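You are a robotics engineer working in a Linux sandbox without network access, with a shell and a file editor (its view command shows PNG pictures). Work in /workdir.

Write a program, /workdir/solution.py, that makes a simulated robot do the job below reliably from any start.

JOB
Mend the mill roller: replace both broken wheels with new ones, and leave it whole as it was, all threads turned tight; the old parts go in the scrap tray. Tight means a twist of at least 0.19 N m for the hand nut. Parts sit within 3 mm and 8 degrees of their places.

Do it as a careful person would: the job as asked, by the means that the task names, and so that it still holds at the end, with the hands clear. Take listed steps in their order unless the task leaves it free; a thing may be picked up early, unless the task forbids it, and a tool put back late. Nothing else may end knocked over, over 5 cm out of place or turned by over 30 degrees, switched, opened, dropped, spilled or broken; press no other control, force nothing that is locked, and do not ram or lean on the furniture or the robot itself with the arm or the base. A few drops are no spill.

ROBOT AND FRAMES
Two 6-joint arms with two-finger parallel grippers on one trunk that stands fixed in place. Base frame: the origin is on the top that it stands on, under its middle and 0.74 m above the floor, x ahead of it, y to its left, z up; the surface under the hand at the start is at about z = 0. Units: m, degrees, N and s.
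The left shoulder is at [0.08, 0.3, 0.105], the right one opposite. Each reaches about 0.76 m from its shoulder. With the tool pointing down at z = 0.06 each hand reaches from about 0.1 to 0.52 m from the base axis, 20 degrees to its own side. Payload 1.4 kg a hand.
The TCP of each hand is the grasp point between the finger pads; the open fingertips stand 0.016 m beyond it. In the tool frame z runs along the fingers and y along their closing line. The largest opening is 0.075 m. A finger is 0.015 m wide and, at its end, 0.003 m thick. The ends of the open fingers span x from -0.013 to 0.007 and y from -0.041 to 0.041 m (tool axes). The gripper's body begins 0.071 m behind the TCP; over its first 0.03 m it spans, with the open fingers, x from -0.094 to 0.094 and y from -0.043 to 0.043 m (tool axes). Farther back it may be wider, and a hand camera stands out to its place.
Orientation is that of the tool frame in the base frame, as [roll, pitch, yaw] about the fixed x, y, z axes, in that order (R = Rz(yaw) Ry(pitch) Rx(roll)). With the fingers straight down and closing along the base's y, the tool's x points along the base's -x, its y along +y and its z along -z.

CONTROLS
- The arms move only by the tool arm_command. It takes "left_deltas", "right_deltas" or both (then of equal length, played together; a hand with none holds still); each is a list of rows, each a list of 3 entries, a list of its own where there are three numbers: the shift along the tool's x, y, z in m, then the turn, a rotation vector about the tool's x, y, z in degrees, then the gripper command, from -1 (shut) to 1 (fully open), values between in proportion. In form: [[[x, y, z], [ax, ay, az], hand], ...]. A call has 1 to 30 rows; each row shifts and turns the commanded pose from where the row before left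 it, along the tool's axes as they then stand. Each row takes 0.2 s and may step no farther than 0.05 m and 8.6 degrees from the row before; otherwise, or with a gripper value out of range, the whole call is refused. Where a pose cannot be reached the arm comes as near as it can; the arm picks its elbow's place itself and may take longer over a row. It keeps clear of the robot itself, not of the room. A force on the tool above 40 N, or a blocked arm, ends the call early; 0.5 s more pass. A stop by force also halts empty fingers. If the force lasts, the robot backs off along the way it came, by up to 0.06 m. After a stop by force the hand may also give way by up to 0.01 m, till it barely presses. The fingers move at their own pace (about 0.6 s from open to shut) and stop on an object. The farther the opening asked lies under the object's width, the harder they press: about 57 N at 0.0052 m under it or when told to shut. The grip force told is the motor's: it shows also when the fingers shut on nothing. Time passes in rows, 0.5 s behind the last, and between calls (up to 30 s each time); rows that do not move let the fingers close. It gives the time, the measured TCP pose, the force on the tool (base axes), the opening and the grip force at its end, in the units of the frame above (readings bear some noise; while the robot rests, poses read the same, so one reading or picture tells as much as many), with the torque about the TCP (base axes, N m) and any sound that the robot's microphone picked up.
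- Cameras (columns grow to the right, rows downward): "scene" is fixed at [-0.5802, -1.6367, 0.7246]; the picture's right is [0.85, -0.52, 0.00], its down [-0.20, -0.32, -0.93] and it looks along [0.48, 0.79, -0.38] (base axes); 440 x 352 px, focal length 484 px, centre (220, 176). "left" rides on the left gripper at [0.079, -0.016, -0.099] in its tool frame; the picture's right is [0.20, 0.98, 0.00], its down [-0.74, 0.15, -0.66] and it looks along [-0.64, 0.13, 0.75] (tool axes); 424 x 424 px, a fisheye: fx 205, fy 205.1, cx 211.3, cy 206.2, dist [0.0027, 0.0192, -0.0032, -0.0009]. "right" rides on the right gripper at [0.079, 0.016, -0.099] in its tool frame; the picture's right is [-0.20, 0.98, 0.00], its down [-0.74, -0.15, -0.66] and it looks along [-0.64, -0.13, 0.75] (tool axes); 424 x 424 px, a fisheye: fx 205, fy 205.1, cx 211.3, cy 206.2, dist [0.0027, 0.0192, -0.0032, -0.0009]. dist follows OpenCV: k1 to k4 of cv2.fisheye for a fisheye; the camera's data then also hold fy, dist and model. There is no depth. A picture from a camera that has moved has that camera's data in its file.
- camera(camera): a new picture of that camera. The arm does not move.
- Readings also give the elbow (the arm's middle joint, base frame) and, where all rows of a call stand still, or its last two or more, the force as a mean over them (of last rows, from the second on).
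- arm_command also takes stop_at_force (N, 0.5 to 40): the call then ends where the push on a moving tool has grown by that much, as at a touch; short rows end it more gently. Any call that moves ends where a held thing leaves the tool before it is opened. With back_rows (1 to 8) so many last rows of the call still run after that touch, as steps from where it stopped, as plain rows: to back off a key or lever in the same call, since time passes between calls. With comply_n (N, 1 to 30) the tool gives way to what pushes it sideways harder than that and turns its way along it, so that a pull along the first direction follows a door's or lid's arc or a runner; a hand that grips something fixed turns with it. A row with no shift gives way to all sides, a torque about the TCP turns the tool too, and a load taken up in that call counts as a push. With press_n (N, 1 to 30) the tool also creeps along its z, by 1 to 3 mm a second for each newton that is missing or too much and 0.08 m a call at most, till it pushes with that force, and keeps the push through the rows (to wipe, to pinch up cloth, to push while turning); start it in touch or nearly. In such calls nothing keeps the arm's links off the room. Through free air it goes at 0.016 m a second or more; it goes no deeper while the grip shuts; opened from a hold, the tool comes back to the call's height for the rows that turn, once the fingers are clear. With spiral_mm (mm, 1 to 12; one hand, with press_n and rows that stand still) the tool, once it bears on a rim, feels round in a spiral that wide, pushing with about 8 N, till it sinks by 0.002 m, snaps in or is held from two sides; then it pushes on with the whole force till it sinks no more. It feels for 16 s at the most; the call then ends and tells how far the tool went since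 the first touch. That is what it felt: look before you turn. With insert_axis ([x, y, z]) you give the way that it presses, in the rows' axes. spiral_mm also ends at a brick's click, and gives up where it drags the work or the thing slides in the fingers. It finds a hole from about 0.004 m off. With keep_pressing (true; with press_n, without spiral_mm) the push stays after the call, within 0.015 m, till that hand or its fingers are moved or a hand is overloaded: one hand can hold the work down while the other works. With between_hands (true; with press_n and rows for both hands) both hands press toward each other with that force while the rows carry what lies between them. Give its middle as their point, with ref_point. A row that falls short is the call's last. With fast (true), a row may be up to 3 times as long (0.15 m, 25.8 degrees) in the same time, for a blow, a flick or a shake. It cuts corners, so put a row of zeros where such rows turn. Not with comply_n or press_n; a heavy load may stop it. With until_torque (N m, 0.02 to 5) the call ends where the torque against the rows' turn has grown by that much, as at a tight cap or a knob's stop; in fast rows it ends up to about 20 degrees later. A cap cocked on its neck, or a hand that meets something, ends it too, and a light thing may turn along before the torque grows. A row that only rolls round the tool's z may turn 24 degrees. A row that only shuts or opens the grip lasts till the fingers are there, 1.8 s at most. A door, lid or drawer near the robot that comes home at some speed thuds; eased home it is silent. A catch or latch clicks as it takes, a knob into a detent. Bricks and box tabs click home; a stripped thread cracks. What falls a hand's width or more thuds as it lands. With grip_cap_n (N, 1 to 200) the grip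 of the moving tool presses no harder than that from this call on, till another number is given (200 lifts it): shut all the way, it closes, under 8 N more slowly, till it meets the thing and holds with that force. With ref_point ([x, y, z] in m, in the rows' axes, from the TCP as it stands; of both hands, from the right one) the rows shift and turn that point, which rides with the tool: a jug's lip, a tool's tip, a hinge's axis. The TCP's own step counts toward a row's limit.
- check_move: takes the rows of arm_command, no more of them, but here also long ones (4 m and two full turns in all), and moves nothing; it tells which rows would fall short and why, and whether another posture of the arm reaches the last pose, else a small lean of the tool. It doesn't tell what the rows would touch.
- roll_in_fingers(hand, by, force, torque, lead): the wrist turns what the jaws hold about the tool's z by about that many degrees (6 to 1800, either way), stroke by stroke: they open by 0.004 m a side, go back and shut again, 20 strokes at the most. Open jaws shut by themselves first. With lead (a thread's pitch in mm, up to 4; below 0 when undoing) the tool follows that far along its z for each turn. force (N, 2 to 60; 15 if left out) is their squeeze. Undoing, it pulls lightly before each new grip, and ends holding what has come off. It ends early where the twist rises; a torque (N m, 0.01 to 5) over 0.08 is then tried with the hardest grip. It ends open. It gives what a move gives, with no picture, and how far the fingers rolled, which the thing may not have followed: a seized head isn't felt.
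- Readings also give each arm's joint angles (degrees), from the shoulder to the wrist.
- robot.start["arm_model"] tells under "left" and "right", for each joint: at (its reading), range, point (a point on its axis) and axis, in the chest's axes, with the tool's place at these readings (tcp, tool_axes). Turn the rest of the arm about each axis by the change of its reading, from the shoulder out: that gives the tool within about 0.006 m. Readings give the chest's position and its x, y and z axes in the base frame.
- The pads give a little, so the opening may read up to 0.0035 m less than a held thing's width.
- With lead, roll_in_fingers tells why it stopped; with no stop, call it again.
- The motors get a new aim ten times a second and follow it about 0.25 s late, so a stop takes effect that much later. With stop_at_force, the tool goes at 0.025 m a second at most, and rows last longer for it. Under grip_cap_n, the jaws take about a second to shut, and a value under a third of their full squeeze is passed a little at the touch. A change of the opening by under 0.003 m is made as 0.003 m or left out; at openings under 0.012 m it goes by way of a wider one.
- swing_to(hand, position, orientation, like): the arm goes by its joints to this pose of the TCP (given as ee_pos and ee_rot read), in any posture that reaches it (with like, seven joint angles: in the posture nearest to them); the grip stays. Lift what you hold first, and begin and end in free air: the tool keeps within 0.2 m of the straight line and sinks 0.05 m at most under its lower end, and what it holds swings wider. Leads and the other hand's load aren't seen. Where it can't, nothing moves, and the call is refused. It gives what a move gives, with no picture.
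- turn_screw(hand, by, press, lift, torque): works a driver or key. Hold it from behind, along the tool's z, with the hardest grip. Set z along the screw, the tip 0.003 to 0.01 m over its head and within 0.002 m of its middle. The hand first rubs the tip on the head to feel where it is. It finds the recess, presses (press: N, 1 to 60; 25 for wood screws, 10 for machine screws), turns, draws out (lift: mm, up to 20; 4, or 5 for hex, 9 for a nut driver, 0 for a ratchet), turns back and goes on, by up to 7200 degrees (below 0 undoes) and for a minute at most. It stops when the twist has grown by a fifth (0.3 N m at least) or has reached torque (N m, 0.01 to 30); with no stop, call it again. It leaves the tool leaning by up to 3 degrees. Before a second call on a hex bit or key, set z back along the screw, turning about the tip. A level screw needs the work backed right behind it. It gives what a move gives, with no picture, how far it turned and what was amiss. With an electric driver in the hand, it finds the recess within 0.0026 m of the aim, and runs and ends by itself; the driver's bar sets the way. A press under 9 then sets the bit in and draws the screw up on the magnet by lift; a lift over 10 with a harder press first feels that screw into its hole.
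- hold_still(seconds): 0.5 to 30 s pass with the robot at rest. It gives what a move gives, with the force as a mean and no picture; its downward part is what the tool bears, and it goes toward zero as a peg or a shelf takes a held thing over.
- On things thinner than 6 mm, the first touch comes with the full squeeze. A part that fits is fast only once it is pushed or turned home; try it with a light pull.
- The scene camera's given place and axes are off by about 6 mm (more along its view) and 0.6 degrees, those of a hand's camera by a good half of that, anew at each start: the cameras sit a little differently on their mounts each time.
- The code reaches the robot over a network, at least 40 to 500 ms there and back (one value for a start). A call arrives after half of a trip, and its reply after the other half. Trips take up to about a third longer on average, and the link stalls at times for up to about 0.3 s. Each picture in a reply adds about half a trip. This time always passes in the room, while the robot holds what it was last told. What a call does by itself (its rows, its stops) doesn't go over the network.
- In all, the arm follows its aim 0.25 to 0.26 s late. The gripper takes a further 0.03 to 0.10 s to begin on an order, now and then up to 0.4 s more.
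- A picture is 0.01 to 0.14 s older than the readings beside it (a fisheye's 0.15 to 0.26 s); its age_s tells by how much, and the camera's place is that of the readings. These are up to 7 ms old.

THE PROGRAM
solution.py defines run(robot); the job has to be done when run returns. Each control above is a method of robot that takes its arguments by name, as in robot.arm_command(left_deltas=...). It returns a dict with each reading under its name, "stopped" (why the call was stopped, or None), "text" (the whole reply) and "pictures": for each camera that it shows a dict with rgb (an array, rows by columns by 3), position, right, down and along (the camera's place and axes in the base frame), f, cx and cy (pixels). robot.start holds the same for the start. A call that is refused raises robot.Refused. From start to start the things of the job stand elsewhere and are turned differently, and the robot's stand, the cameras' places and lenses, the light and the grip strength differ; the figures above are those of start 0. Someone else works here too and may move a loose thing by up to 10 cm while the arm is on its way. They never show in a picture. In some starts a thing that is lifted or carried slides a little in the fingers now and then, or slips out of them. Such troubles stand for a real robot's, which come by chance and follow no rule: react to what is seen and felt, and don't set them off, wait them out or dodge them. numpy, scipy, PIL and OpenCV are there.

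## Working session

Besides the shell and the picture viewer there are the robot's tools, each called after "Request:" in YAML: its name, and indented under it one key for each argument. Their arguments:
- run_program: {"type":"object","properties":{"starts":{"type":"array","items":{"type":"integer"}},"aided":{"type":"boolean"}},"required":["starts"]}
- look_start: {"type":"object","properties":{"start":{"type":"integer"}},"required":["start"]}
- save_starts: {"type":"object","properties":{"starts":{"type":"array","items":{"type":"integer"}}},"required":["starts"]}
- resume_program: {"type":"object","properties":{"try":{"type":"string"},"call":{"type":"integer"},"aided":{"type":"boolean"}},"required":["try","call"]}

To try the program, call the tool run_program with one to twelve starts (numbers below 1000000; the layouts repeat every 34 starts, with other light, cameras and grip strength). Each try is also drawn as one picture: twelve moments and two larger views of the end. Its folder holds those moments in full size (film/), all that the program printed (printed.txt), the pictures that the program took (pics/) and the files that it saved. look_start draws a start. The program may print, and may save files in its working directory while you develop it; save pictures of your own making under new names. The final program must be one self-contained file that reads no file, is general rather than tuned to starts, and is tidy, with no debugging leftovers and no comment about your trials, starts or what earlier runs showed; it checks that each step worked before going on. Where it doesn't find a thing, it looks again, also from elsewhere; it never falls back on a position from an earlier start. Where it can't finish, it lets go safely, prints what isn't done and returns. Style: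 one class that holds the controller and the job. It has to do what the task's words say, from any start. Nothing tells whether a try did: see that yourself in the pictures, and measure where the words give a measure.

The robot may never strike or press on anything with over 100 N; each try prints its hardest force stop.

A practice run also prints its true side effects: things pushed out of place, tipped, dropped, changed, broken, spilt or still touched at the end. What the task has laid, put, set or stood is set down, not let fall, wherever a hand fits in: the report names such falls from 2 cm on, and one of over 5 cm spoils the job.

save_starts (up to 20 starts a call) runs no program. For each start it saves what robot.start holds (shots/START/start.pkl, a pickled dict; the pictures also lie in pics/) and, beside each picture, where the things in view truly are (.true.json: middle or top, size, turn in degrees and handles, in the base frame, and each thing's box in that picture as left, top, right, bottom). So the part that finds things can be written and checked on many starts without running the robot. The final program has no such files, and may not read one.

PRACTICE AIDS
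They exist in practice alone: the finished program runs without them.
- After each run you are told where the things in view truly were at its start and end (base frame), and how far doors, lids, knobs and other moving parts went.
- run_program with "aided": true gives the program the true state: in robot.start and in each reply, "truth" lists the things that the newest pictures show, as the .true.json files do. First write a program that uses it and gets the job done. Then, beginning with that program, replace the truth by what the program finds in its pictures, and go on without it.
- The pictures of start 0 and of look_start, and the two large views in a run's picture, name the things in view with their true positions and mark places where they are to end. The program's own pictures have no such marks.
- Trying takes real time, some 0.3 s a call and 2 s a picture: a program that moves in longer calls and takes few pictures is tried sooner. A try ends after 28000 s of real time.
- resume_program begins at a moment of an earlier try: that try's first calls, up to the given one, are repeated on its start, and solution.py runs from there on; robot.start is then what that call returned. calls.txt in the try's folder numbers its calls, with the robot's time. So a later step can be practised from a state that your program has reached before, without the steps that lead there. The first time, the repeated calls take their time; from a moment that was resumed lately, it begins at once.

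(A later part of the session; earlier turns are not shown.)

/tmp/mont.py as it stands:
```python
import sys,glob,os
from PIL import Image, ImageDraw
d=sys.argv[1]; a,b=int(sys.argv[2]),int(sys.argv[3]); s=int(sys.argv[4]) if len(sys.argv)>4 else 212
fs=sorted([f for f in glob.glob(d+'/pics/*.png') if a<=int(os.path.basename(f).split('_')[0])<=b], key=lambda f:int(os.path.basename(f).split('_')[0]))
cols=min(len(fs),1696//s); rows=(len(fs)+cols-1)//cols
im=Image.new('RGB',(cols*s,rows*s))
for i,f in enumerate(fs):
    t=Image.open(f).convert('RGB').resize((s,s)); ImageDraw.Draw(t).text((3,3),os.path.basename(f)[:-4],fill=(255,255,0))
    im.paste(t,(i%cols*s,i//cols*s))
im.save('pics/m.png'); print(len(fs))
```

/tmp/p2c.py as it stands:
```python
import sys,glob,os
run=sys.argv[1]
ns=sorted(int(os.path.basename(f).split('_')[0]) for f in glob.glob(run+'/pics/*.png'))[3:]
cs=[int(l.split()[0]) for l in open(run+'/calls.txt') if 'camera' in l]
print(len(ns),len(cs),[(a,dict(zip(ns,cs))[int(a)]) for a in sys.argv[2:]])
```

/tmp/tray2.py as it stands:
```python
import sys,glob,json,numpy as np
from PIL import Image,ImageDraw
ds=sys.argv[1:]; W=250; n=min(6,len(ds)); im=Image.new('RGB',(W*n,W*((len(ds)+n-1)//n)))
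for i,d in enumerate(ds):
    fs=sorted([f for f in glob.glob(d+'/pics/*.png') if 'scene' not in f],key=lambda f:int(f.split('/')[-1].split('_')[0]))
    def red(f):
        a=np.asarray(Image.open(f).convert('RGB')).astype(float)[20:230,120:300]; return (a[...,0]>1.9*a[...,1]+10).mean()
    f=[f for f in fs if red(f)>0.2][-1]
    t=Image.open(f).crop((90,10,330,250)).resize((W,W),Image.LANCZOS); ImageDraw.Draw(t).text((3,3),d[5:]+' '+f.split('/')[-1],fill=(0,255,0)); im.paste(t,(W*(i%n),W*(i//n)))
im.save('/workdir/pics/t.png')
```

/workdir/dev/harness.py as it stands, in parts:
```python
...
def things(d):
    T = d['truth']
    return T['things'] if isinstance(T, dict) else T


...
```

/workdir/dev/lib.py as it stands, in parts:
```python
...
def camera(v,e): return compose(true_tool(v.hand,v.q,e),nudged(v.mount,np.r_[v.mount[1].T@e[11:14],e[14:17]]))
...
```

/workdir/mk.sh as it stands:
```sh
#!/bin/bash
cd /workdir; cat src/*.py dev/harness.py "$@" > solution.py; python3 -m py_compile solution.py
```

Request:
run_program:
  starts: [68001,68002,68003,68004,68006,68008,68010,68011,68012,68013,68015,68016]

```text
start 68001: the program ran to its end; ended at 1241 s after 604 calls; force stops 0; side effects: none; picture: runs/081_start68001/film.png
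truly, at the start (base frame, m): crusher wheel middle [0.225, -0.2, 0.034], turned -90.0 degrees; spacer middle [0.225, -0.2, 0.048], turned -90.0 degrees; crusher wheel middle [0.225, -0.2, 0.061], turned -90.0 degrees; spacer middle [0.225, -0.2, 0.075], turned -90.0 degrees; spacer middle [0.225, -0.2, 0.101], turned -90.0 degrees; crusher wheel middle [0.301, -0.008, 0.009], turned 81.0 degrees; spacer middle [0.225, -0.2, 0.128], turned -90.0 degrees; drive gear middle [0.225, -0.2, 0.141], turned -90.0 degrees; hand nut middle [0.223, -0.2, 0.163], turned -90.0 degrees; broken wheel middle [0.225, -0.2, 0.088], turned -90.0 degrees; broken wheel middle [0.225, -0.2, 0.115], turned -90.0 degrees; scrap top [0.19, -0.5, 0.004], turned -90.0 degrees; apple mill hopper middle [0.5, 0.24, 0.072], turned -82.0 degrees; leaflet middle [0.406, -0.566, 0.133], turned -86.0 degrees; scrap tray middle [0.19, -0.5, 0.015], turned -90.0 degrees
truly, at the end (base frame, m): crusher wheel middle [0.225, -0.2, 0.034], turned -91.0 degrees; spacer middle [0.225, -0.2, 0.048], turned -91.0 degrees; crusher wheel middle [0.225, -0.2, 0.061], turned -91.0 degrees; spacer middle [0.225, -0.2, 0.075], turned -91.0 degrees; crusher wheel middle [0.225, -0.2, 0.088], turned 180.0 degrees; spacer middle [0.225, -0.2, 0.101], turned -91.0 degrees; crusher wheel middle [0.225, -0.2, 0.115], turned 90.0 degrees; spacer middle [0.225, -0.2, 0.128], turned -90.0 degrees; drive gear middle [0.225, -0.2, 0.141], turned -1.0 degrees; hand nut middle [0.223, -0.2, 0.163], turned -92.0 degrees; broken wheel middle [0.192, -0.467, 0.013], turned 155.0 degrees; broken wheel middle [0.193, -0.538, 0.013], turned 147.0 degrees; scrap top [0.19, -0.5, 0.004], turned -90.0 degrees; scrap tray middle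 [0.19, -0.5, 0.015], turned -90.0 degrees; apple mill hopper middle [0.5, 0.24, 0.072], turned -82.0 degrees; leaflet middle [0.406, -0.566, 0.133], turned -86.0 degrees
Trying again: the gear slipped out of the fingers
Trying again: the broken wheel slipped out of the fingers
Trying again: the spacer is not seen where it was
The roller is mended.

start 68002: the program ran to its end; ended at 998 s after 543 calls; force stops 0; side effects: none; picture: runs/081_start68002/film.png
truly, at the start (base frame, m): crusher wheel middle [0.194, 0.159, 0.034], turned 45.0 degrees; crusher wheel middle [0.194, 0.159, 0.061], turned 45.0 degrees; crusher wheel middle [0.093, 0.054, 0.009], turned -16.0 degrees; crusher wheel middle [0.235, -0.048, 0.009], turned 17.0 degrees; drive gear middle [0.194, 0.159, 0.141], turned 45.0 degrees; hand nut middle [0.196, 0.158, 0.163], turned 45.0 degrees; broken wheel middle [0.194, 0.159, 0.088], turned 45.0 degrees; broken wheel middle [0.194, 0.159, 0.115], turned 45.0 degrees; scrap top [0.431, 0.346, 0.004], turned 45.0 degrees; scrap tray middle [0.431, 0.346, 0.015], turned 45.0 degrees; leaflet middle [0.248, 0.577, 0.133], turned 30.0 degrees
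truly, at the end (base frame, m): crusher wheel middle [0.195, 0.159, 0.034], turned 45.0 degrees; crusher wheel middle [0.195, 0.159, 0.061], turned 45.0 degrees; crusher wheel middle [0.195, 0.159, 0.115], turned 45.0 degrees; crusher wheel middle [0.194, 0.159, 0.088], turned 45.0 degrees; drive gear middle [0.194, 0.159, 0.141], turned 46.0 degrees; hand nut middle [0.196, 0.159, 0.163], turned 103.0 degrees; broken wheel middle [0.412, 0.322, 0.013], turned 109.0 degrees; broken wheel middle [0.465, 0.373, 0.013], turned 115.0 degrees; scrap top [0.431, 0.346, 0.004], turned 45.0 degrees; scrap tray middle [0.431, 0.346, 0.015], turned 45.0 degrees; leaflet middle [0.248, 0.577, 0.133], turned 30.0 degrees
The roller is mended.

start 68003: the program ran to its end; ended at 1023 s after 569 calls; force stops 0; side effects: none; picture: runs/081_start68003/film.png
truly, at the start (base frame, m): crusher wheel middle [0.225, -0.2, 0.034], turned -90.0 degrees; crusher wheel middle [0.225, -0.2, 0.061], turned -90.0 degrees; crusher wheel middle [0.174, -0.007, 0.009], turned 112.0 degrees; drive gear middle [0.225, -0.2, 0.141], turned -90.0 degrees; hand nut middle [0.223, -0.2, 0.163], turned -90.0 degrees; broken wheel middle [0.225, -0.2, 0.088], turned -90.0 degrees; broken wheel middle [0.225, -0.2, 0.115], turned -90.0 degrees; scrap top [0.19, -0.5, 0.004], turned -90.0 degrees; leaflet middle [0.412, -0.419, 0.133], turned -99.0 degrees; apple mill hopper middle [0.5, 0.24, 0.072], turned -82.0 degrees; scrap tray middle [0.19, -0.5, 0.015], turned -90.0 degrees
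truly, at the end (base frame, m): crusher wheel middle [0.225, -0.2, 0.034], turned -90.0 degrees; crusher wheel middle [0.225, -0.2, 0.061], turned -90.0 degrees; crusher wheel middle [0.225, -0.2, 0.088], turned 0.0 degrees; crusher wheel middle [0.225, -0.2, 0.115], turned 90.0 degrees; drive gear middle [0.225, -0.2, 0.141], turned -89.0 degrees; hand nut middle [0.224, -0.201, 0.163], turned -35.0 degrees; leaflet middle [0.412, -0.419, 0.133], turned -99.0 degrees; scrap tray middle [0.19, -0.5, 0.015], turned -90.0 degrees
Trying again: the broken wheel slipped out of the fingers
The roller is mended.

start 68004: the program ran to its end; ended at 1319 s after 633 calls; force stops 0; side effects: none; picture: runs/081_start68004/film.png
truly, at the start (base frame, m): crusher wheel middle [0.225, -0.15, 0.034], turned -90.0 degrees; crusher wheel middle [0.225, -0.15, 0.061], turned -90.0 degrees; crusher wheel middle [0.11, -0.088, 0.009], turned -43.0 degrees; crusher wheel middle [0.317, 0.017, 0.009], turned -148.0 degrees; drive gear middle [0.225, -0.15, 0.141], turned -90.0 degrees; hand nut middle [0.223, -0.15, 0.163], turned -90.0 degrees; broken wheel middle [0.225, -0.15, 0.088], turned -90.0 degrees; broken wheel middle [0.225, -0.15, 0.115], turned -90.0 degrees; scrap top [0.19, -0.45, 0.004], turned -90.0 degrees; leaflet middle [0.499, -0.35, 0.133], turned -97.0 degrees; apple mill hopper middle [0.5, 0.29, 0.072], turned -82.0 degrees; scrap tray middle [0.19, -0.45, 0.015], turned -90.0 degrees
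truly, at the end (base frame, m): crusher wheel middle [0.225, -0.15, 0.034], turned -90.0 degrees; crusher wheel middle [0.225, -0.15, 0.061], turned -90.0 degrees; crusher wheel middle [0.225, -0.15, 0.115], turned -90.0 degrees; crusher wheel middle [0.225, -0.15, 0.088], turned 179.0 degrees; drive gear middle [0.225, -0.15, 0.141], turned -89.0 degrees; hand nut middle [0.227, -0.149, 0.163], turned 111.0 degrees; broken wheel middle [0.191, -0.412, 0.013], turned 140.0 degrees; broken wheel middle [0.19, -0.485, 0.013], turned 158.0 degrees; scrap top [0.19, -0.45, 0.004], turned -90.0 degrees; scrap tray middle [0.19, -0.45, 0.015], turned -90.0 degrees; leaflet middle [0.499, -0.35, 0.133], turned -97.0 degrees; apple mill hopper middle [0.5, 0.29, 0.072], turned -82.0 degrees
Trying again: the hand nut slipped out of the fingers
Trying again: the hand nut slipped out of the fingers
Trying again: the hand nut is not seen where it was
Trying again: the hand nut is not seen where it was
Trying again: the hand nut slipped out of the fingers
The roller is mended.

start 68006: the program ran to its end; ended at 1084 s after 501 calls; force stops 0; side effects: none; picture: runs/081_start68006/film.png
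truly, at the start (base frame, m): crusher wheel middle [0.225, -0.2, 0.034], turned -90.0 degrees; crusher wheel middle [0.225, -0.2, 0.061], turned -90.0 degrees; crusher wheel middle [0.31, 0.032, 0.009], turned 36.0 degrees; crusher wheel middle [0.209, -0.031, 0.009], turned 178.0 degrees; drive gear middle [0.225, -0.2, 0.141], turned -90.0 degrees; hand nut middle [0.223, -0.2, 0.163], turned -89.0 degrees; broken wheel middle [0.225, -0.2, 0.088], turned -90.0 degrees; broken wheel middle [0.225, -0.2, 0.115], turned -90.0 degrees; scrap top [0.19, -0.5, 0.004], turned -90.0 degrees; apple mill hopper middle [0.5, 0.24, 0.072], turned -82.0 degrees; leaflet middle [0.451, -0.502, 0.133], turned -111.0 degrees; scrap tray middle [0.19, -0.5, 0.015], turned -90.0 degrees
truly, at the end (base frame, m): crusher wheel middle [0.225, -0.2, 0.034], turned -90.0 degrees; crusher wheel middle [0.225, -0.2, 0.061], turned -90.0 degrees; crusher wheel middle [0.225, -0.2, 0.115], turned 1.0 degrees; crusher wheel middle [0.225, -0.2, 0.088], turned 180.0 degrees; drive gear middle [0.225, -0.2, 0.141], turned -89.0 degrees; hand nut middle [0.223, -0.201, 0.163], turned -62.0 degrees; broken wheel middle [0.194, -0.535, 0.013], turned 151.0 degrees; broken wheel middle [0.195, -0.464, 0.013], turned 162.0 degrees; scrap top [0.19, -0.5, 0.004], turned -90.0 degrees; scrap tray middle [0.19, -0.5, 0.015], turned -90.0 degrees; leaflet middle [0.451, -0.502, 0.133], turned -111.0 degrees; apple mill hopper middle [0.5, 0.24, 0.072], turned -82.0 degrees
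The roller is mended.

start 68008: the program ran to its end; ended at 1221 s after 655 calls; force stops 0; side effects: none; picture: runs/081_start68008/film.png
truly, at the start (base frame, m): crusher wheel middle [0.225, -0.2, 0.034], turned -90.0 degrees; crusher wheel middle [0.225, -0.2, 0.061], turned -90.0 degrees; crusher wheel middle [0.227, -0.082, 0.009], turned -102.0 degrees; crusher wheel middle [0.368, -0.108, 0.009], turned -62.0 degrees; drive gear middle [0.225, -0.2, 0.141], turned -90.0 degrees; hand nut middle [0.223, -0.2, 0.163], turned -90.0 degrees; broken wheel middle [0.225, -0.2, 0.088], turned -90.0 degrees; broken wheel middle [0.225, -0.2, 0.115], turned -90.0 degrees; scrap top [0.19, -0.5, 0.004], turned -90.0 degrees; apple mill hopper middle [0.5, 0.24, 0.072], turned -82.0 degrees; leaflet middle [0.479, -0.425, 0.133], turned -107.0 degrees; scrap tray middle [0.19, -0.5, 0.015], turned -90.0 degrees
truly, at the end (base frame, m): crusher wheel middle [0.225, -0.2, 0.034], turned -90.0 degrees; crusher wheel middle [0.225, -0.2, 0.061], turned -90.0 degrees; crusher wheel middle [0.225, -0.2, 0.115], turned -90.0 degrees; spacer middle [0.225, -0.2, 0.101], turned -90.0 degrees; crusher wheel middle [0.225, -0.2, 0.088], turned -90.0 degrees; drive gear middle [0.225, -0.2, 0.141], turned -89.0 degrees; hand nut middle [0.224, -0.199, 0.163], turned -146.0 degrees; broken wheel middle [0.195, -0.468, 0.013], turned 162.0 degrees; broken wheel middle [0.19, -0.539, 0.013], turned 167.0 degrees; scrap top [0.19, -0.5, 0.004], turned -90.0 degrees; leaflet middle [0.479, -0.425, 0.133], turned -107.0 degrees; scrap tray middle [0.19, -0.5, 0.015], turned -90.0 degrees; apple mill hopper middle [0.5, 0.24, 0.072], turned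 -82.0 degrees
The roller is mended.

start 68010: the program ran to its end; ended at 880 s after 471 calls; force stops 0; side effects: none; picture: runs/081_start68010/film.png
truly, at the start (base frame, m): crusher wheel middle [0.225, -0.15, 0.034], turned -90.0 degrees; crusher wheel middle [0.225, -0.15, 0.061], turned -90.0 degrees; crusher wheel middle [0.118, -0.034, 0.009], turned 76.0 degrees; crusher wheel middle [0.199, 0.207, 0.009], turned -132.0 degrees; drive gear middle [0.225, -0.15, 0.141], turned -90.0 degrees; hand nut middle [0.223, -0.15, 0.163], turned -90.0 degrees; broken wheel middle [0.225, -0.15, 0.088], turned -90.0 degrees; broken wheel middle [0.225, -0.15, 0.115], turned -90.0 degrees; scrap top [0.19, -0.45, 0.004], turned -90.0 degrees; leaflet middle [0.488, -0.463, 0.133], turned -95.0 degrees; apple mill hopper middle [0.5, 0.29, 0.072], turned -82.0 degrees; scrap tray middle [0.19, -0.45, 0.015], turned -90.0 degrees
truly, at the end (base frame, m): crusher wheel middle [0.225, -0.15, 0.034], turned -90.0 degrees; crusher wheel middle [0.225, -0.15, 0.061], turned -90.0 degrees; crusher wheel middle [0.225, -0.15, 0.115], turned 0.0 degrees; crusher wheel middle [0.225, -0.15, 0.088], turned -179.0 degrees; drive gear middle [0.225, -0.15, 0.141], turned -89.0 degrees; hand nut middle [0.224, -0.151, 0.163], turned -37.0 degrees; broken wheel middle [0.199, -0.416, 0.013], turned 131.0 degrees; broken wheel middle [0.194, -0.487, 0.013], turned 164.0 degrees; scrap top [0.19, -0.45, 0.004], turned -90.0 degrees; scrap tray middle [0.19, -0.45, 0.015], turned -90.0 degrees; apple mill hopper middle [0.5, 0.29, 0.072], turned -82.0 degrees; leaflet middle [0.488, -0.463, 0.133], turned -95.0 degrees
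The roller is mended.

start 68011: the program ran to its end; ended at 1138 s after 590 calls; force stops 0; side effects: none; picture: runs/081_start68011/film.png
truly, at the start (base frame, m): crusher wheel middle [0.225, -0.2, 0.034], turned -90.0 degrees; crusher wheel middle [0.225, -0.2, 0.061], turned -90.0 degrees; crusher wheel middle [0.067, 0.118, 0.009], turned -62.0 degrees; crusher wheel middle [0.427, -0.098, 0.009], turned -23.0 degrees; drive gear middle [0.225, -0.2, 0.141], turned -90.0 degrees; hand nut middle [0.223, -0.2, 0.163], turned -90.0 degrees; broken wheel middle [0.225, -0.2, 0.088], turned -90.0 degrees; broken wheel middle [0.225, -0.2, 0.115], turned -90.0 degrees; scrap top [0.19, -0.5, 0.004], turned -90.0 degrees; apple mill hopper middle [0.5, 0.24, 0.072], turned -82.0 degrees; leaflet middle [0.435, -0.526, 0.133], turned -111.0 degrees; scrap tray middle [0.19, -0.5, 0.015], turned -90.0 degrees
truly, at the end (base frame, m): crusher wheel middle [0.225, -0.2, 0.034], turned -90.0 degrees; crusher wheel middle [0.225, -0.2, 0.061], turned -90.0 degrees; crusher wheel middle [0.225, -0.2, 0.088], turned -90.0 degrees; crusher wheel middle [0.225, -0.2, 0.115], turned -1.0 degrees; drive gear middle [0.225, -0.2, 0.141], turned -89.0 degrees; hand nut middle [0.223, -0.201, 0.163], turned -70.0 degrees; broken wheel middle [0.194, -0.538, 0.013], turned 153.0 degrees; broken wheel middle [0.194, -0.467, 0.013], turned 165.0 degrees; scrap top [0.19, -0.5, 0.004], turned -90.0 degrees; scrap tray middle [0.19, -0.5, 0.015], turned -90.0 degrees; leaflet middle [0.435, -0.526, 0.133], turned -111.0 degrees; apple mill hopper middle [0.5, 0.24, 0.072], turned -82.0 degrees
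Trying again: the new wheel slipped out of the fingers
Trying again: the spacer was missed by the fingers
The roller is mended.

start 68012: the program ran to its end; ended at 1222 s after 566 calls; force stops 0; side effects: none; picture: runs/081_start68012/film.png
truly, at the start (base frame, m): crusher wheel middle [0.225, -0.15, 0.034], turned -90.0 degrees; spacer middle [0.225, -0.15, 0.048], turned -90.0 degrees; crusher wheel middle [0.225, -0.15, 0.061], turned -90.0 degrees; spacer middle [0.225, -0.15, 0.075], turned -90.0 degrees; crusher wheel middle [0.407, 0.015, 0.009], turned 116.0 degrees; spacer middle [0.225, -0.15, 0.101], turned -90.0 degrees; crusher wheel middle [0.263, 0.073, 0.009], turned 9.0 degrees; spacer middle [0.225, -0.15, 0.128], turned -90.0 degrees; drive gear middle [0.225, -0.15, 0.141], turned -90.0 degrees; hand nut middle [0.223, -0.15, 0.163], turned -90.0 degrees; broken wheel middle [0.225, -0.15, 0.088], turned -90.0 degrees; broken wheel middle [0.225, -0.15, 0.115], turned -90.0 degrees; leaflet middle [0.5, -0.28, 0.133], turned -93.0 degrees; apple mill hopper middle [0.5, 0.29, 0.072], turned -82.0 degrees; scrap tray middle [0.19, -0.45, 0.015], turned -90.0 degrees
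truly, at the end (base frame, m): crusher wheel middle [0.225, -0.15, 0.034], turned -90.0 degrees; spacer middle [0.225, -0.15, 0.048], turned -90.0 degrees; crusher wheel middle [0.225, -0.15, 0.061], turned -90.0 degrees; spacer middle [0.225, -0.15, 0.075], turned -89.0 degrees; crusher wheel middle [0.225, -0.15, 0.115], turned -180.0 degrees; spacer middle [0.225, -0.15, 0.101], turned -90.0 degrees; crusher wheel middle [0.225, -0.15, 0.088], turned 0.0 degrees; spacer middle [0.225, -0.15, 0.128], turned -90.0 degrees; drive gear middle [0.225, -0.15, 0.141], turned -89.0 degrees; hand nut middle [0.224, -0.152, 0.163], turned -23.0 degrees; broken wheel middle [0.194, -0.416, 0.013], turned 160.0 degrees; scrap top [0.19, -0.45, 0.004], turned -90.0 degrees; leaflet middle [0.5, -0.28, 0.133], turned -93.0 degrees; scrap tray middle [0.19, -0.45, 0.015], turned -90.0 degrees; apple mill hopper middle [0.5, 0.29, 0.072], turned -82.0 degrees
The roller is mended.

start 68013: the program ran to its end; ended at 972 s after 565 calls; force stops 0; side effects: none; picture: runs/081_start68013/film.png
truly, at the start (base frame, m): crusher wheel middle [0.225, -0.15, 0.034], turned -90.0 degrees; spacer middle [0.225, -0.15, 0.048], turned -90.0 degrees; crusher wheel middle [0.225, -0.15, 0.061], turned -90.0 degrees; spacer middle [0.225, -0.15, 0.075], turned -90.0 degrees; crusher wheel middle [0.218, -0.016, 0.009], turned 90.0 degrees; spacer middle [0.225, -0.15, 0.101], turned -90.0 degrees; crusher wheel middle [0.275, 0.156, 0.009], turned 74.0 degrees; spacer middle [0.225, -0.15, 0.128], turned -90.0 degrees; drive gear middle [0.225, -0.15, 0.141], turned -90.0 degrees; hand nut middle [0.223, -0.15, 0.163], turned -90.0 degrees; broken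 wheel middle [0.225, -0.15, 0.088], turned -90.0 degrees; broken wheel middle [0.225, -0.15, 0.115], turned -90.0 degrees; scrap top [0.19, -0.45, 0.004], turned -90.0 degrees; apple mill hopper middle [0.5, 0.29, 0.072], turned -82.0 degrees; leaflet middle [0.447, -0.473, 0.133], turned -76.0 degrees; scrap tray middle [0.19, -0.45, 0.015], turned -90.0 degrees
truly, at the end (base frame, m): crusher wheel middle [0.225, -0.15, 0.034], turned -90.0 degrees; spacer middle [0.225, -0.15, 0.048], turned -90.0 degrees; crusher wheel middle [0.225, -0.15, 0.061], turned -90.0 degrees; spacer middle [0.225, -0.15, 0.075], turned -90.0 degrees; crusher wheel middle [0.225, -0.15, 0.115], turned 90.0 degrees; spacer middle [0.225, -0.15, 0.101], turned -89.0 degrees; crusher wheel middle [0.225, -0.15, 0.088], turned 90.0 degrees; spacer middle [0.225, -0.15, 0.128], turned -90.0 degrees; drive gear middle [0.225, -0.15, 0.141], turned -92.0 degrees; hand nut middle [0.223, -0.15, 0.163], turned -82.0 degrees; broken wheel middle [0.193, -0.415, 0.013], turned 155.0 degrees; broken wheel middle [0.193, -0.484, 0.013], turned 157.0 degrees; scrap top [0.19, -0.45, 0.004], turned -90.0 degrees; scrap tray middle [0.19, -0.45, 0.015], turned -90.0 degrees; apple mill hopper middle [0.5, 0.29, 0.072], turned -82.0 degrees; leaflet middle [0.447, -0.473, 0.133], turned -76.0 degrees
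The roller is mended.

start 68015: the program ran to its end; ended at 957 s after 542 calls; force stops 0; side effects: none; picture: runs/081_start68015/film.png
truly, at the start (base frame, m): crusher wheel middle [0.225, -0.2, 0.034], turned -90.0 degrees; crusher wheel middle [0.225, -0.2, 0.061], turned -90.0 degrees; crusher wheel middle [0.173, -0.074, 0.009], turned -34.0 degrees; crusher wheel middle [0.326, 0.019, 0.009], turned 35.0 degrees; drive gear middle [0.225, -0.2, 0.141], turned -90.0 degrees; hand nut middle [0.223, -0.2, 0.163], turned -90.0 degrees; broken wheel middle [0.225, -0.2, 0.088], turned -90.0 degrees; broken wheel middle [0.225, -0.2, 0.115], turned -90.0 degrees; apple mill hopper middle [0.5, 0.24, 0.072], turned -82.0 degrees; leaflet middle [0.464, -0.431, 0.133], turned -97.0 degrees; scrap tray middle [0.19, -0.5, 0.015], turned -90.0 degrees
truly, at the end (base frame, m): crusher wheel middle [0.225, -0.2, 0.034], turned -90.0 degrees; crusher wheel middle [0.225, -0.2, 0.061], turned -90.0 degrees; crusher wheel middle [0.225, -0.2, 0.115], turned -90.0 degrees; crusher wheel middle [0.225, -0.2, 0.088], turned 0.0 degrees; drive gear middle [0.225, -0.2, 0.141], turned -89.0 degrees; hand nut middle [0.224, -0.202, 0.163], turned -26.0 degrees; broken wheel middle [0.191, -0.467, 0.013], turned 156.0 degrees; broken wheel middle [0.188, -0.537, 0.013], turned 163.0 degrees; scrap top [0.19, -0.5, 0.004], turned -90.0 degrees; leaflet middle [0.464, -0.431, 0.133], turned -97.0 degrees; scrap tray middle [0.19, -0.5, 0.015], turned -90.0 degrees; apple mill hopper middle [0.5, 0.24, 0.072], turned -82.0 degrees
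The roller is mended.

start 68016: the program ran to its end; ended at 935 s after 543 calls; force stops 0; side effects: none; picture: runs/081_start68016/film.png
truly, at the start (base frame, m): crusher wheel middle [0.225, -0.2, 0.034], turned -90.0 degrees; crusher wheel middle [0.225, -0.2, 0.061], turned -90.0 degrees; crusher wheel middle [0.154, -0.053, 0.009], turned -32.0 degrees; crusher wheel middle [0.123, -0.166, 0.009], turned 18.0 degrees; drive gear middle [0.225, -0.2, 0.141], turned -90.0 degrees; hand nut middle [0.223, -0.2, 0.163], turned -90.0 degrees; broken wheel middle [0.225, -0.2, 0.088], turned -90.0 degrees; broken wheel middle [0.225, -0.2, 0.115], turned -90.0 degrees; scrap top [0.19, -0.5, 0.004], turned -90.0 degrees; leaflet middle [0.429, -0.423, 0.133], turned -102.0 degrees; apple mill hopper middle [0.5, 0.24, 0.072], turned -82.0 degrees; scrap tray middle [0.19, -0.5, 0.015], turned -90.0 degrees
truly, at the end (base frame, m): crusher wheel middle [0.225, -0.2, 0.034], turned -90.0 degrees; crusher wheel middle [0.225, -0.2, 0.061], turned -90.0 degrees; crusher wheel middle [0.225, -0.2, 0.088], turned -90.0 degrees; crusher wheel middle [0.225, -0.2, 0.115], turned 0.0 degrees; drive gear middle [0.225, -0.2, 0.141], turned -89.0 degrees; hand nut middle [0.223, -0.2, 0.163], turned -97.0 degrees; leaflet middle [0.429, -0.423, 0.133], turned -102.0 degrees; scrap tray middle [0.19, -0.5, 0.015], turned -90.0 degrees; apple mill hopper middle [0.5, 0.24, 0.072], turned -82.0 degrees
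The roller is mended.
```

```bash
cd /workdir && python3 /tmp/tray2.py runs/081_start680{03,12,16}; ls runs/081_start68004/pics | grep png | cut -d_ -f1 | tr '\n' ' '; python3 /tmp/mont.py runs/081_start68004 440 625 170
```

```text
000 000 000 013 018 020 022 025 027 029 032 034 037 040 042 045 047 050 052 055 064 073 081 089 096 104 112 119 126 135 145 154 163 172 181 191 193 196 199 209 211 215 219 222 224 226 228 230 232 235 237 239 241 243 245 248 251 254 258 260 262 264 266 268 270 273 275 277 279 281 283 286 289 292 303 305 309 312 324 339 353 370 375 386 406 411 414 417 428 440 442 450 463 466 476 491 493 499 511 513 521 532 535 546 553 556 562 569 572 578 596 602 608 614 621 627 633 641 647 653 658 665 671 677 26
```

View /workdir/pics/t.png

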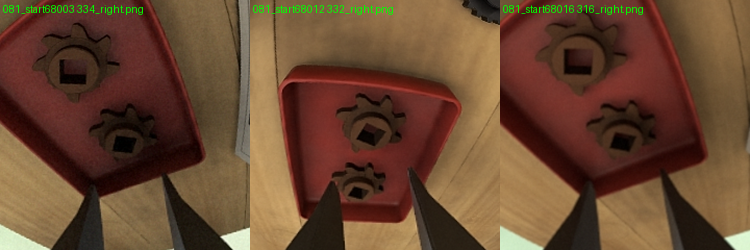

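View /workdir/pics/m.png

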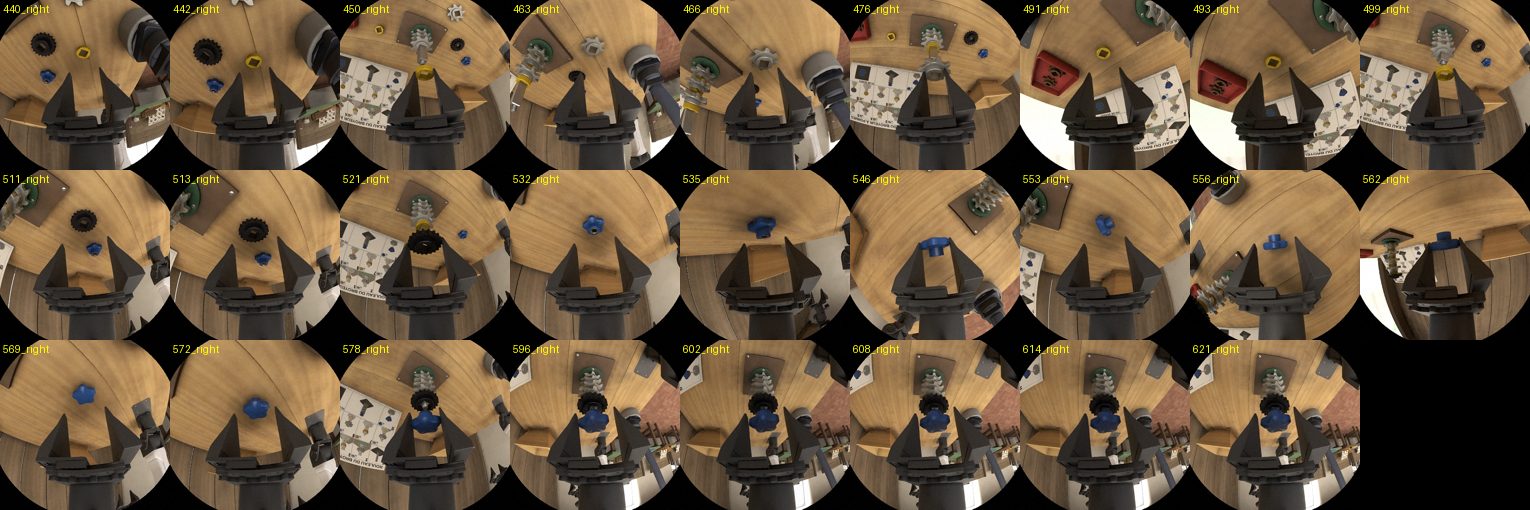

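```bash
cd /workdir && python3 /tmp/mont.py runs/081_start68004 181 324 170
```

```text
45
```

View /workdir/pics/m.png

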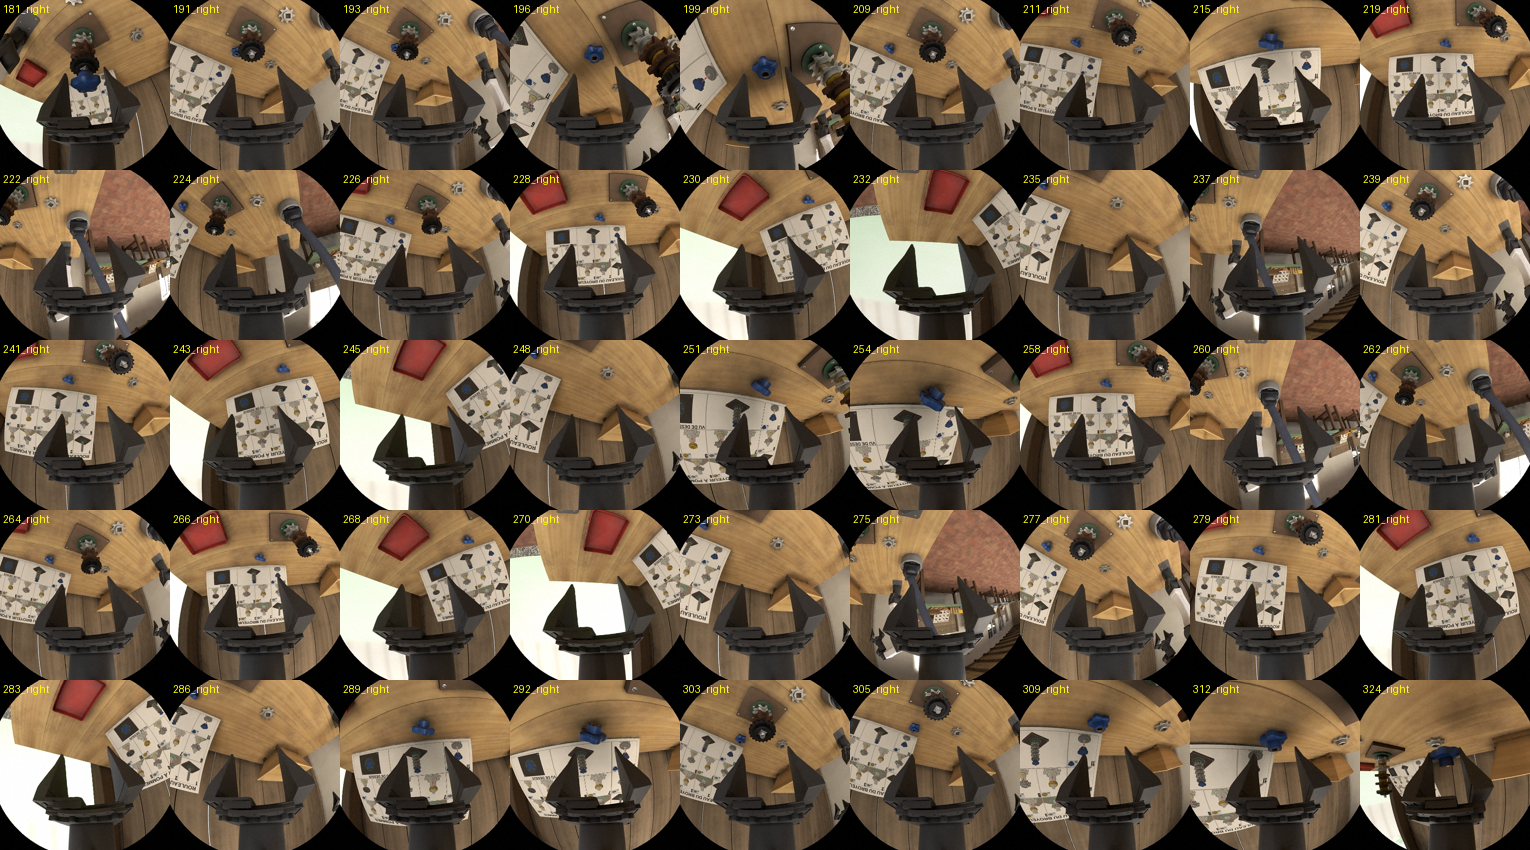

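```bash
cd /workdir && python3 /tmp/p2c.py runs/081_start68004 181 191 199 209 292 303 312 324; cat > /tmp/b.py <<'E'
def run(robot):
    s=robot.start; print(s['right_ee_pos'],s['right_ee_rot'],s['right_finger_gap'],s['right_grasp_force'],s['right_force'],s['stopped'])
    print([t for t in things(robot.camera(camera='right')) if 'nut' in str(t)])
E
./mk.sh /tmp/b.py; awk '($1>=160&&$1<=190)||($1>=266&&$1<=296){printf "%s %s %s; ",$1,$2,substr($4,1,3)}' runs/081_start68004/calls.txt
```

```text
121 121 [('181', 148), ('191', 157), ('199', 165), ('209', 174), ('292', 250), ('303', 260), ('312', 268), ('324', 279)]
160 315.4 arm; 161 320.2 arm; 162 320.4 cam; 163 325.5 arm; 164 328.1 arm; 165 328.3 cam; 166 329.8 arm; 167 330.8 arm; 168 332.1 arm; 169 333.8 arm; 170 335.1 arm; 171 337.3 arm; 172 338.8 arm; 173 343.4 arm; 174 343.6 cam; 175 345.7 arm; 176 346.0 cam; 177 347.5 arm; 178 351.6 arm; 179 351.8 cam; 180 357.5 arm; 181 358.8 arm; 182 362.8 arm; 183 362.9 cam; 184 367.4 arm; 185 367.5 cam; 186 370.1 arm; 187 370.2 cam; 188 372.8 arm; 189 373.0 cam; 190 375.5 arm; 266 544.6 arm; 267 547.6 arm; 268 547.8 cam; 269 549.4 arm; 270 550.5 arm; 271 551.5 arm; 272 552.6 arm; 273 553.9 arm; 274 555.5 arm; 275 556.8 arm; 276 558.9 arm; 277 595.6 arm; 278 597.6 arm; 279 597.8 cam; 280 599.6 arm; 281 600.7 arm; 282 603.0 arm; 283 604.6 arm; 284 605.9 arm; 285 607.9 arm; 286 611.6 arm; 287 612.7 arm; 288 614.4 arm; 289 615.4 arm; 290 616.5 arm; 291 618.1 arm; 292 619.8 arm; 293 623.9 arm; 294 624.1 cam; 295 625.9 arm; 296 628.2 arm; 
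```

Request:
resume_program:
  try: "081_start68004"
  call: 170
  aided: true

```text
start 68004: the program ran to its end; ended at 335 s after 1 calls; force stops 0; side effects: am knob is still touched; picture: runs/082_start68004/film.png
truly, at the start (base frame, m): crusher wheel middle [0.225, -0.15, 0.034], turned -90.0 degrees; crusher wheel middle [0.225, -0.15, 0.061], turned -90.0 degrees; crusher wheel middle [0.11, -0.088, 0.009], turned -43.0 degrees; crusher wheel middle [0.317, 0.017, 0.009], turned -148.0 degrees; drive gear middle [0.225, -0.15, 0.141], turned -90.0 degrees; hand nut middle [0.223, -0.15, 0.163], turned -90.0 degrees; broken wheel middle [0.225, -0.15, 0.088], turned -90.0 degrees; broken wheel middle [0.225, -0.15, 0.115], turned -90.0 degrees; scrap top [0.19, -0.45, 0.004], turned -90.0 degrees; leaflet middle [0.499, -0.35, 0.133], turned -97.0 degrees; apple mill hopper middle [0.5, 0.29, 0.072], turned -82.0 degrees; scrap tray middle [0.19, -0.45, 0.015], turned -90.0 degrees
truly, at the end (base frame, m): crusher wheel middle [0.225, -0.15, 0.034], turned -90.0 degrees; spacer middle [0.225, -0.15, 0.048], turned -90.0 degrees; crusher wheel middle [0.225, -0.15, 0.061], turned -90.0 degrees; spacer middle [0.225, -0.15, 0.075], turned -90.0 degrees; crusher wheel middle [0.11, -0.088, 0.009], turned -43.0 degrees; spacer middle [0.225, -0.15, 0.101], turned -90.0 degrees; crusher wheel middle [0.317, 0.017, 0.009], turned -148.0 degrees; drive gear middle [0.225, -0.15, 0.141], turned -90.0 degrees; hand nut middle [0.332, -0.149, 0.014], turned -109.0 degrees; broken wheel middle [0.225, -0.15, 0.088], turned -90.0 degrees; broken wheel middle [0.225, -0.15, 0.115], turned -90.0 degrees; scrap top [0.19,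 -0.45, 0.004], turned -90.0 degrees; leaflet middle [0.499, -0.35, 0.133], turned -97.0 degrees; scrap tray middle [0.19, -0.45, 0.015], turned -90.0 degrees; apple mill hopper middle [0.5, 0.29, 0.072], turned -82.0 degrees
[0.3303, -0.1496, 0.0167] [-178.8, 6.1, -90.0] 0.0471 34.3 [0.4, 1.0, 2.2] None
[{'name': 'hand nut', 'centre': [0.332, -0.149, 0.014], 'size': [0.048, 0.046, 0.028], 'yaw': -109.0, 'tilt': 180, 'foot_top_z': [0.0, 0.028]}]
```

Request:
resume_program:
  try: "081_start68004"
  call: 250
  aided: true

```text
start 68004: the program ran to its end; ended at 501 s after 1 calls; force stops 0; side effects: none; picture: runs/083_start68004/film.png
truly, at the start (base frame, m): crusher wheel middle [0.225, -0.15, 0.034], turned -90.0 degrees; crusher wheel middle [0.225, -0.15, 0.061], turned -90.0 degrees; crusher wheel middle [0.11, -0.088, 0.009], turned -43.0 degrees; crusher wheel middle [0.317, 0.017, 0.009], turned -148.0 degrees; drive gear middle [0.225, -0.15, 0.141], turned -90.0 degrees; hand nut middle [0.223, -0.15, 0.163], turned -90.0 degrees; broken wheel middle [0.225, -0.15, 0.088], turned -90.0 degrees; broken wheel middle [0.225, -0.15, 0.115], turned -90.0 degrees; scrap top [0.19, -0.45, 0.004], turned -90.0 degrees; leaflet middle [0.499, -0.35, 0.133], turned -97.0 degrees; apple mill hopper middle [0.5, 0.29, 0.072], turned -82.0 degrees; scrap tray middle [0.19, -0.45, 0.015], turned -90.0 degrees
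truly, at the end (base frame, m): crusher wheel middle [0.225, -0.15, 0.034], turned -90.0 degrees; crusher wheel middle [0.225, -0.15, 0.061], turned -90.0 degrees; crusher wheel middle [0.11, -0.088, 0.009], turned -43.0 degrees; drive gear middle [0.225, -0.15, 0.141], turned -90.0 degrees; hand nut middle [0.331, -0.149, 0.014], turned -109.0 degrees; broken wheel middle [0.225, -0.15, 0.088], turned -90.0 degrees; broken wheel middle [0.225, -0.15, 0.115], turned -90.0 degrees; scrap top [0.19, -0.45, 0.004], turned -90.0 degrees; leaflet middle [0.499, -0.35, 0.133], turned -97.0 degrees; scrap tray middle [0.19, -0.45, 0.015], turned -90.0 degrees; apple mill hopper middle [0.5, 0.29, 0.072], turned -82.0 degrees
[0.3486, -0.2642, 0.0698] [-177.6, 42.7, -170.3] 0.066 0.1 [-0.6, -0.6, 1.9] None
[{'name': 'hand nut', 'centre': [0.331, -0.149, 0.014], 'size': [0.048, 0.046, 0.028], 'yaw': -109.0, 'tilt': 180, 'foot_top_z': [0.0, 0.028]}]
```

Request:
resume_program:
  try: "081_start68004"
  call: 256
  aided: true

```text
start 68004: the program ran to its end; ended at 512 s after 1 calls; force stops 0; side effects: none; picture: runs/084_start68004/film.png
truly, at the start (base frame, m): crusher wheel middle [0.225, -0.15, 0.034], turned -90.0 degrees; crusher wheel middle [0.225, -0.15, 0.061], turned -90.0 degrees; crusher wheel middle [0.11, -0.088, 0.009], turned -43.0 degrees; crusher wheel middle [0.317, 0.017, 0.009], turned -148.0 degrees; drive gear middle [0.225, -0.15, 0.141], turned -90.0 degrees; hand nut middle [0.223, -0.15, 0.163], turned -90.0 degrees; broken wheel middle [0.225, -0.15, 0.088], turned -90.0 degrees; broken wheel middle [0.225, -0.15, 0.115], turned -90.0 degrees; scrap top [0.19, -0.45, 0.004], turned -90.0 degrees; leaflet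 middle [0.499, -0.35, 0.133], turned -97.0 degrees; apple mill hopper middle [0.5, 0.29, 0.072], turned -82.0 degrees; scrap tray middle [0.19, -0.45, 0.015], turned -90.0 degrees
truly, at the end (base frame, m): crusher wheel middle [0.225, -0.15, 0.034], turned -90.0 degrees; crusher wheel middle [0.225, -0.15, 0.061], turned -90.0 degrees; crusher wheel middle [0.11, -0.088, 0.009], turned -43.0 degrees; crusher wheel middle [0.317, 0.017, 0.009], turned -148.0 degrees; drive gear middle [0.225, -0.15, 0.141], turned -90.0 degrees; hand nut middle [0.331, -0.149, 0.014], turned -109.0 degrees; broken wheel middle [0.225, -0.15, 0.088], turned -90.0 degrees; broken wheel middle [0.225, -0.15, 0.115], turned -90.0 degrees; scrap top [0.19, -0.45, 0.004], turned -90.0 degrees; leaflet middle [0.499, -0.35, 0.133], turned -97.0 degrees; scrap tray middle [0.19, -0.45, 0.015], turned -90.0 degrees; apple mill hopper middle [0.5, 0.29, 0.072], turned -82.0 degrees
[0.3483, -0.2648, 0.0975] [-178.5, 42.5, -170.5] 0.0 11.9 [-0.4, 0.1, -1.9] None
[{'name': 'hand nut', 'centre': [0.331, -0.149, 0.014], 'size': [0.048, 0.046, 0.028], 'yaw': -109.0, 'tilt': 180, 'foot_top_z': [0.0, 0.028]}]
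```

```bash
cd /workdir && cat src/*.py > solution.py && md5sum solution.py && wc -l solution.py && python3 dev/lint.py solution.py; diff -r src src_v13 && echo same; grep -n "open(\|imwrite\|\.save\|pickle\|truth" solution.py | head
```

```text
ffe2961ef8659a2e8bbdd4760daf412b  solution.py
1925 solution.py
unused: ['__init__']
dups: []
unused in finger_outline {'eye'}
unused in upturned_wheel_outline {'eye'}
unused in broken_wheel_outline {'eye'}
1926 lines; long: []
[]
same
```

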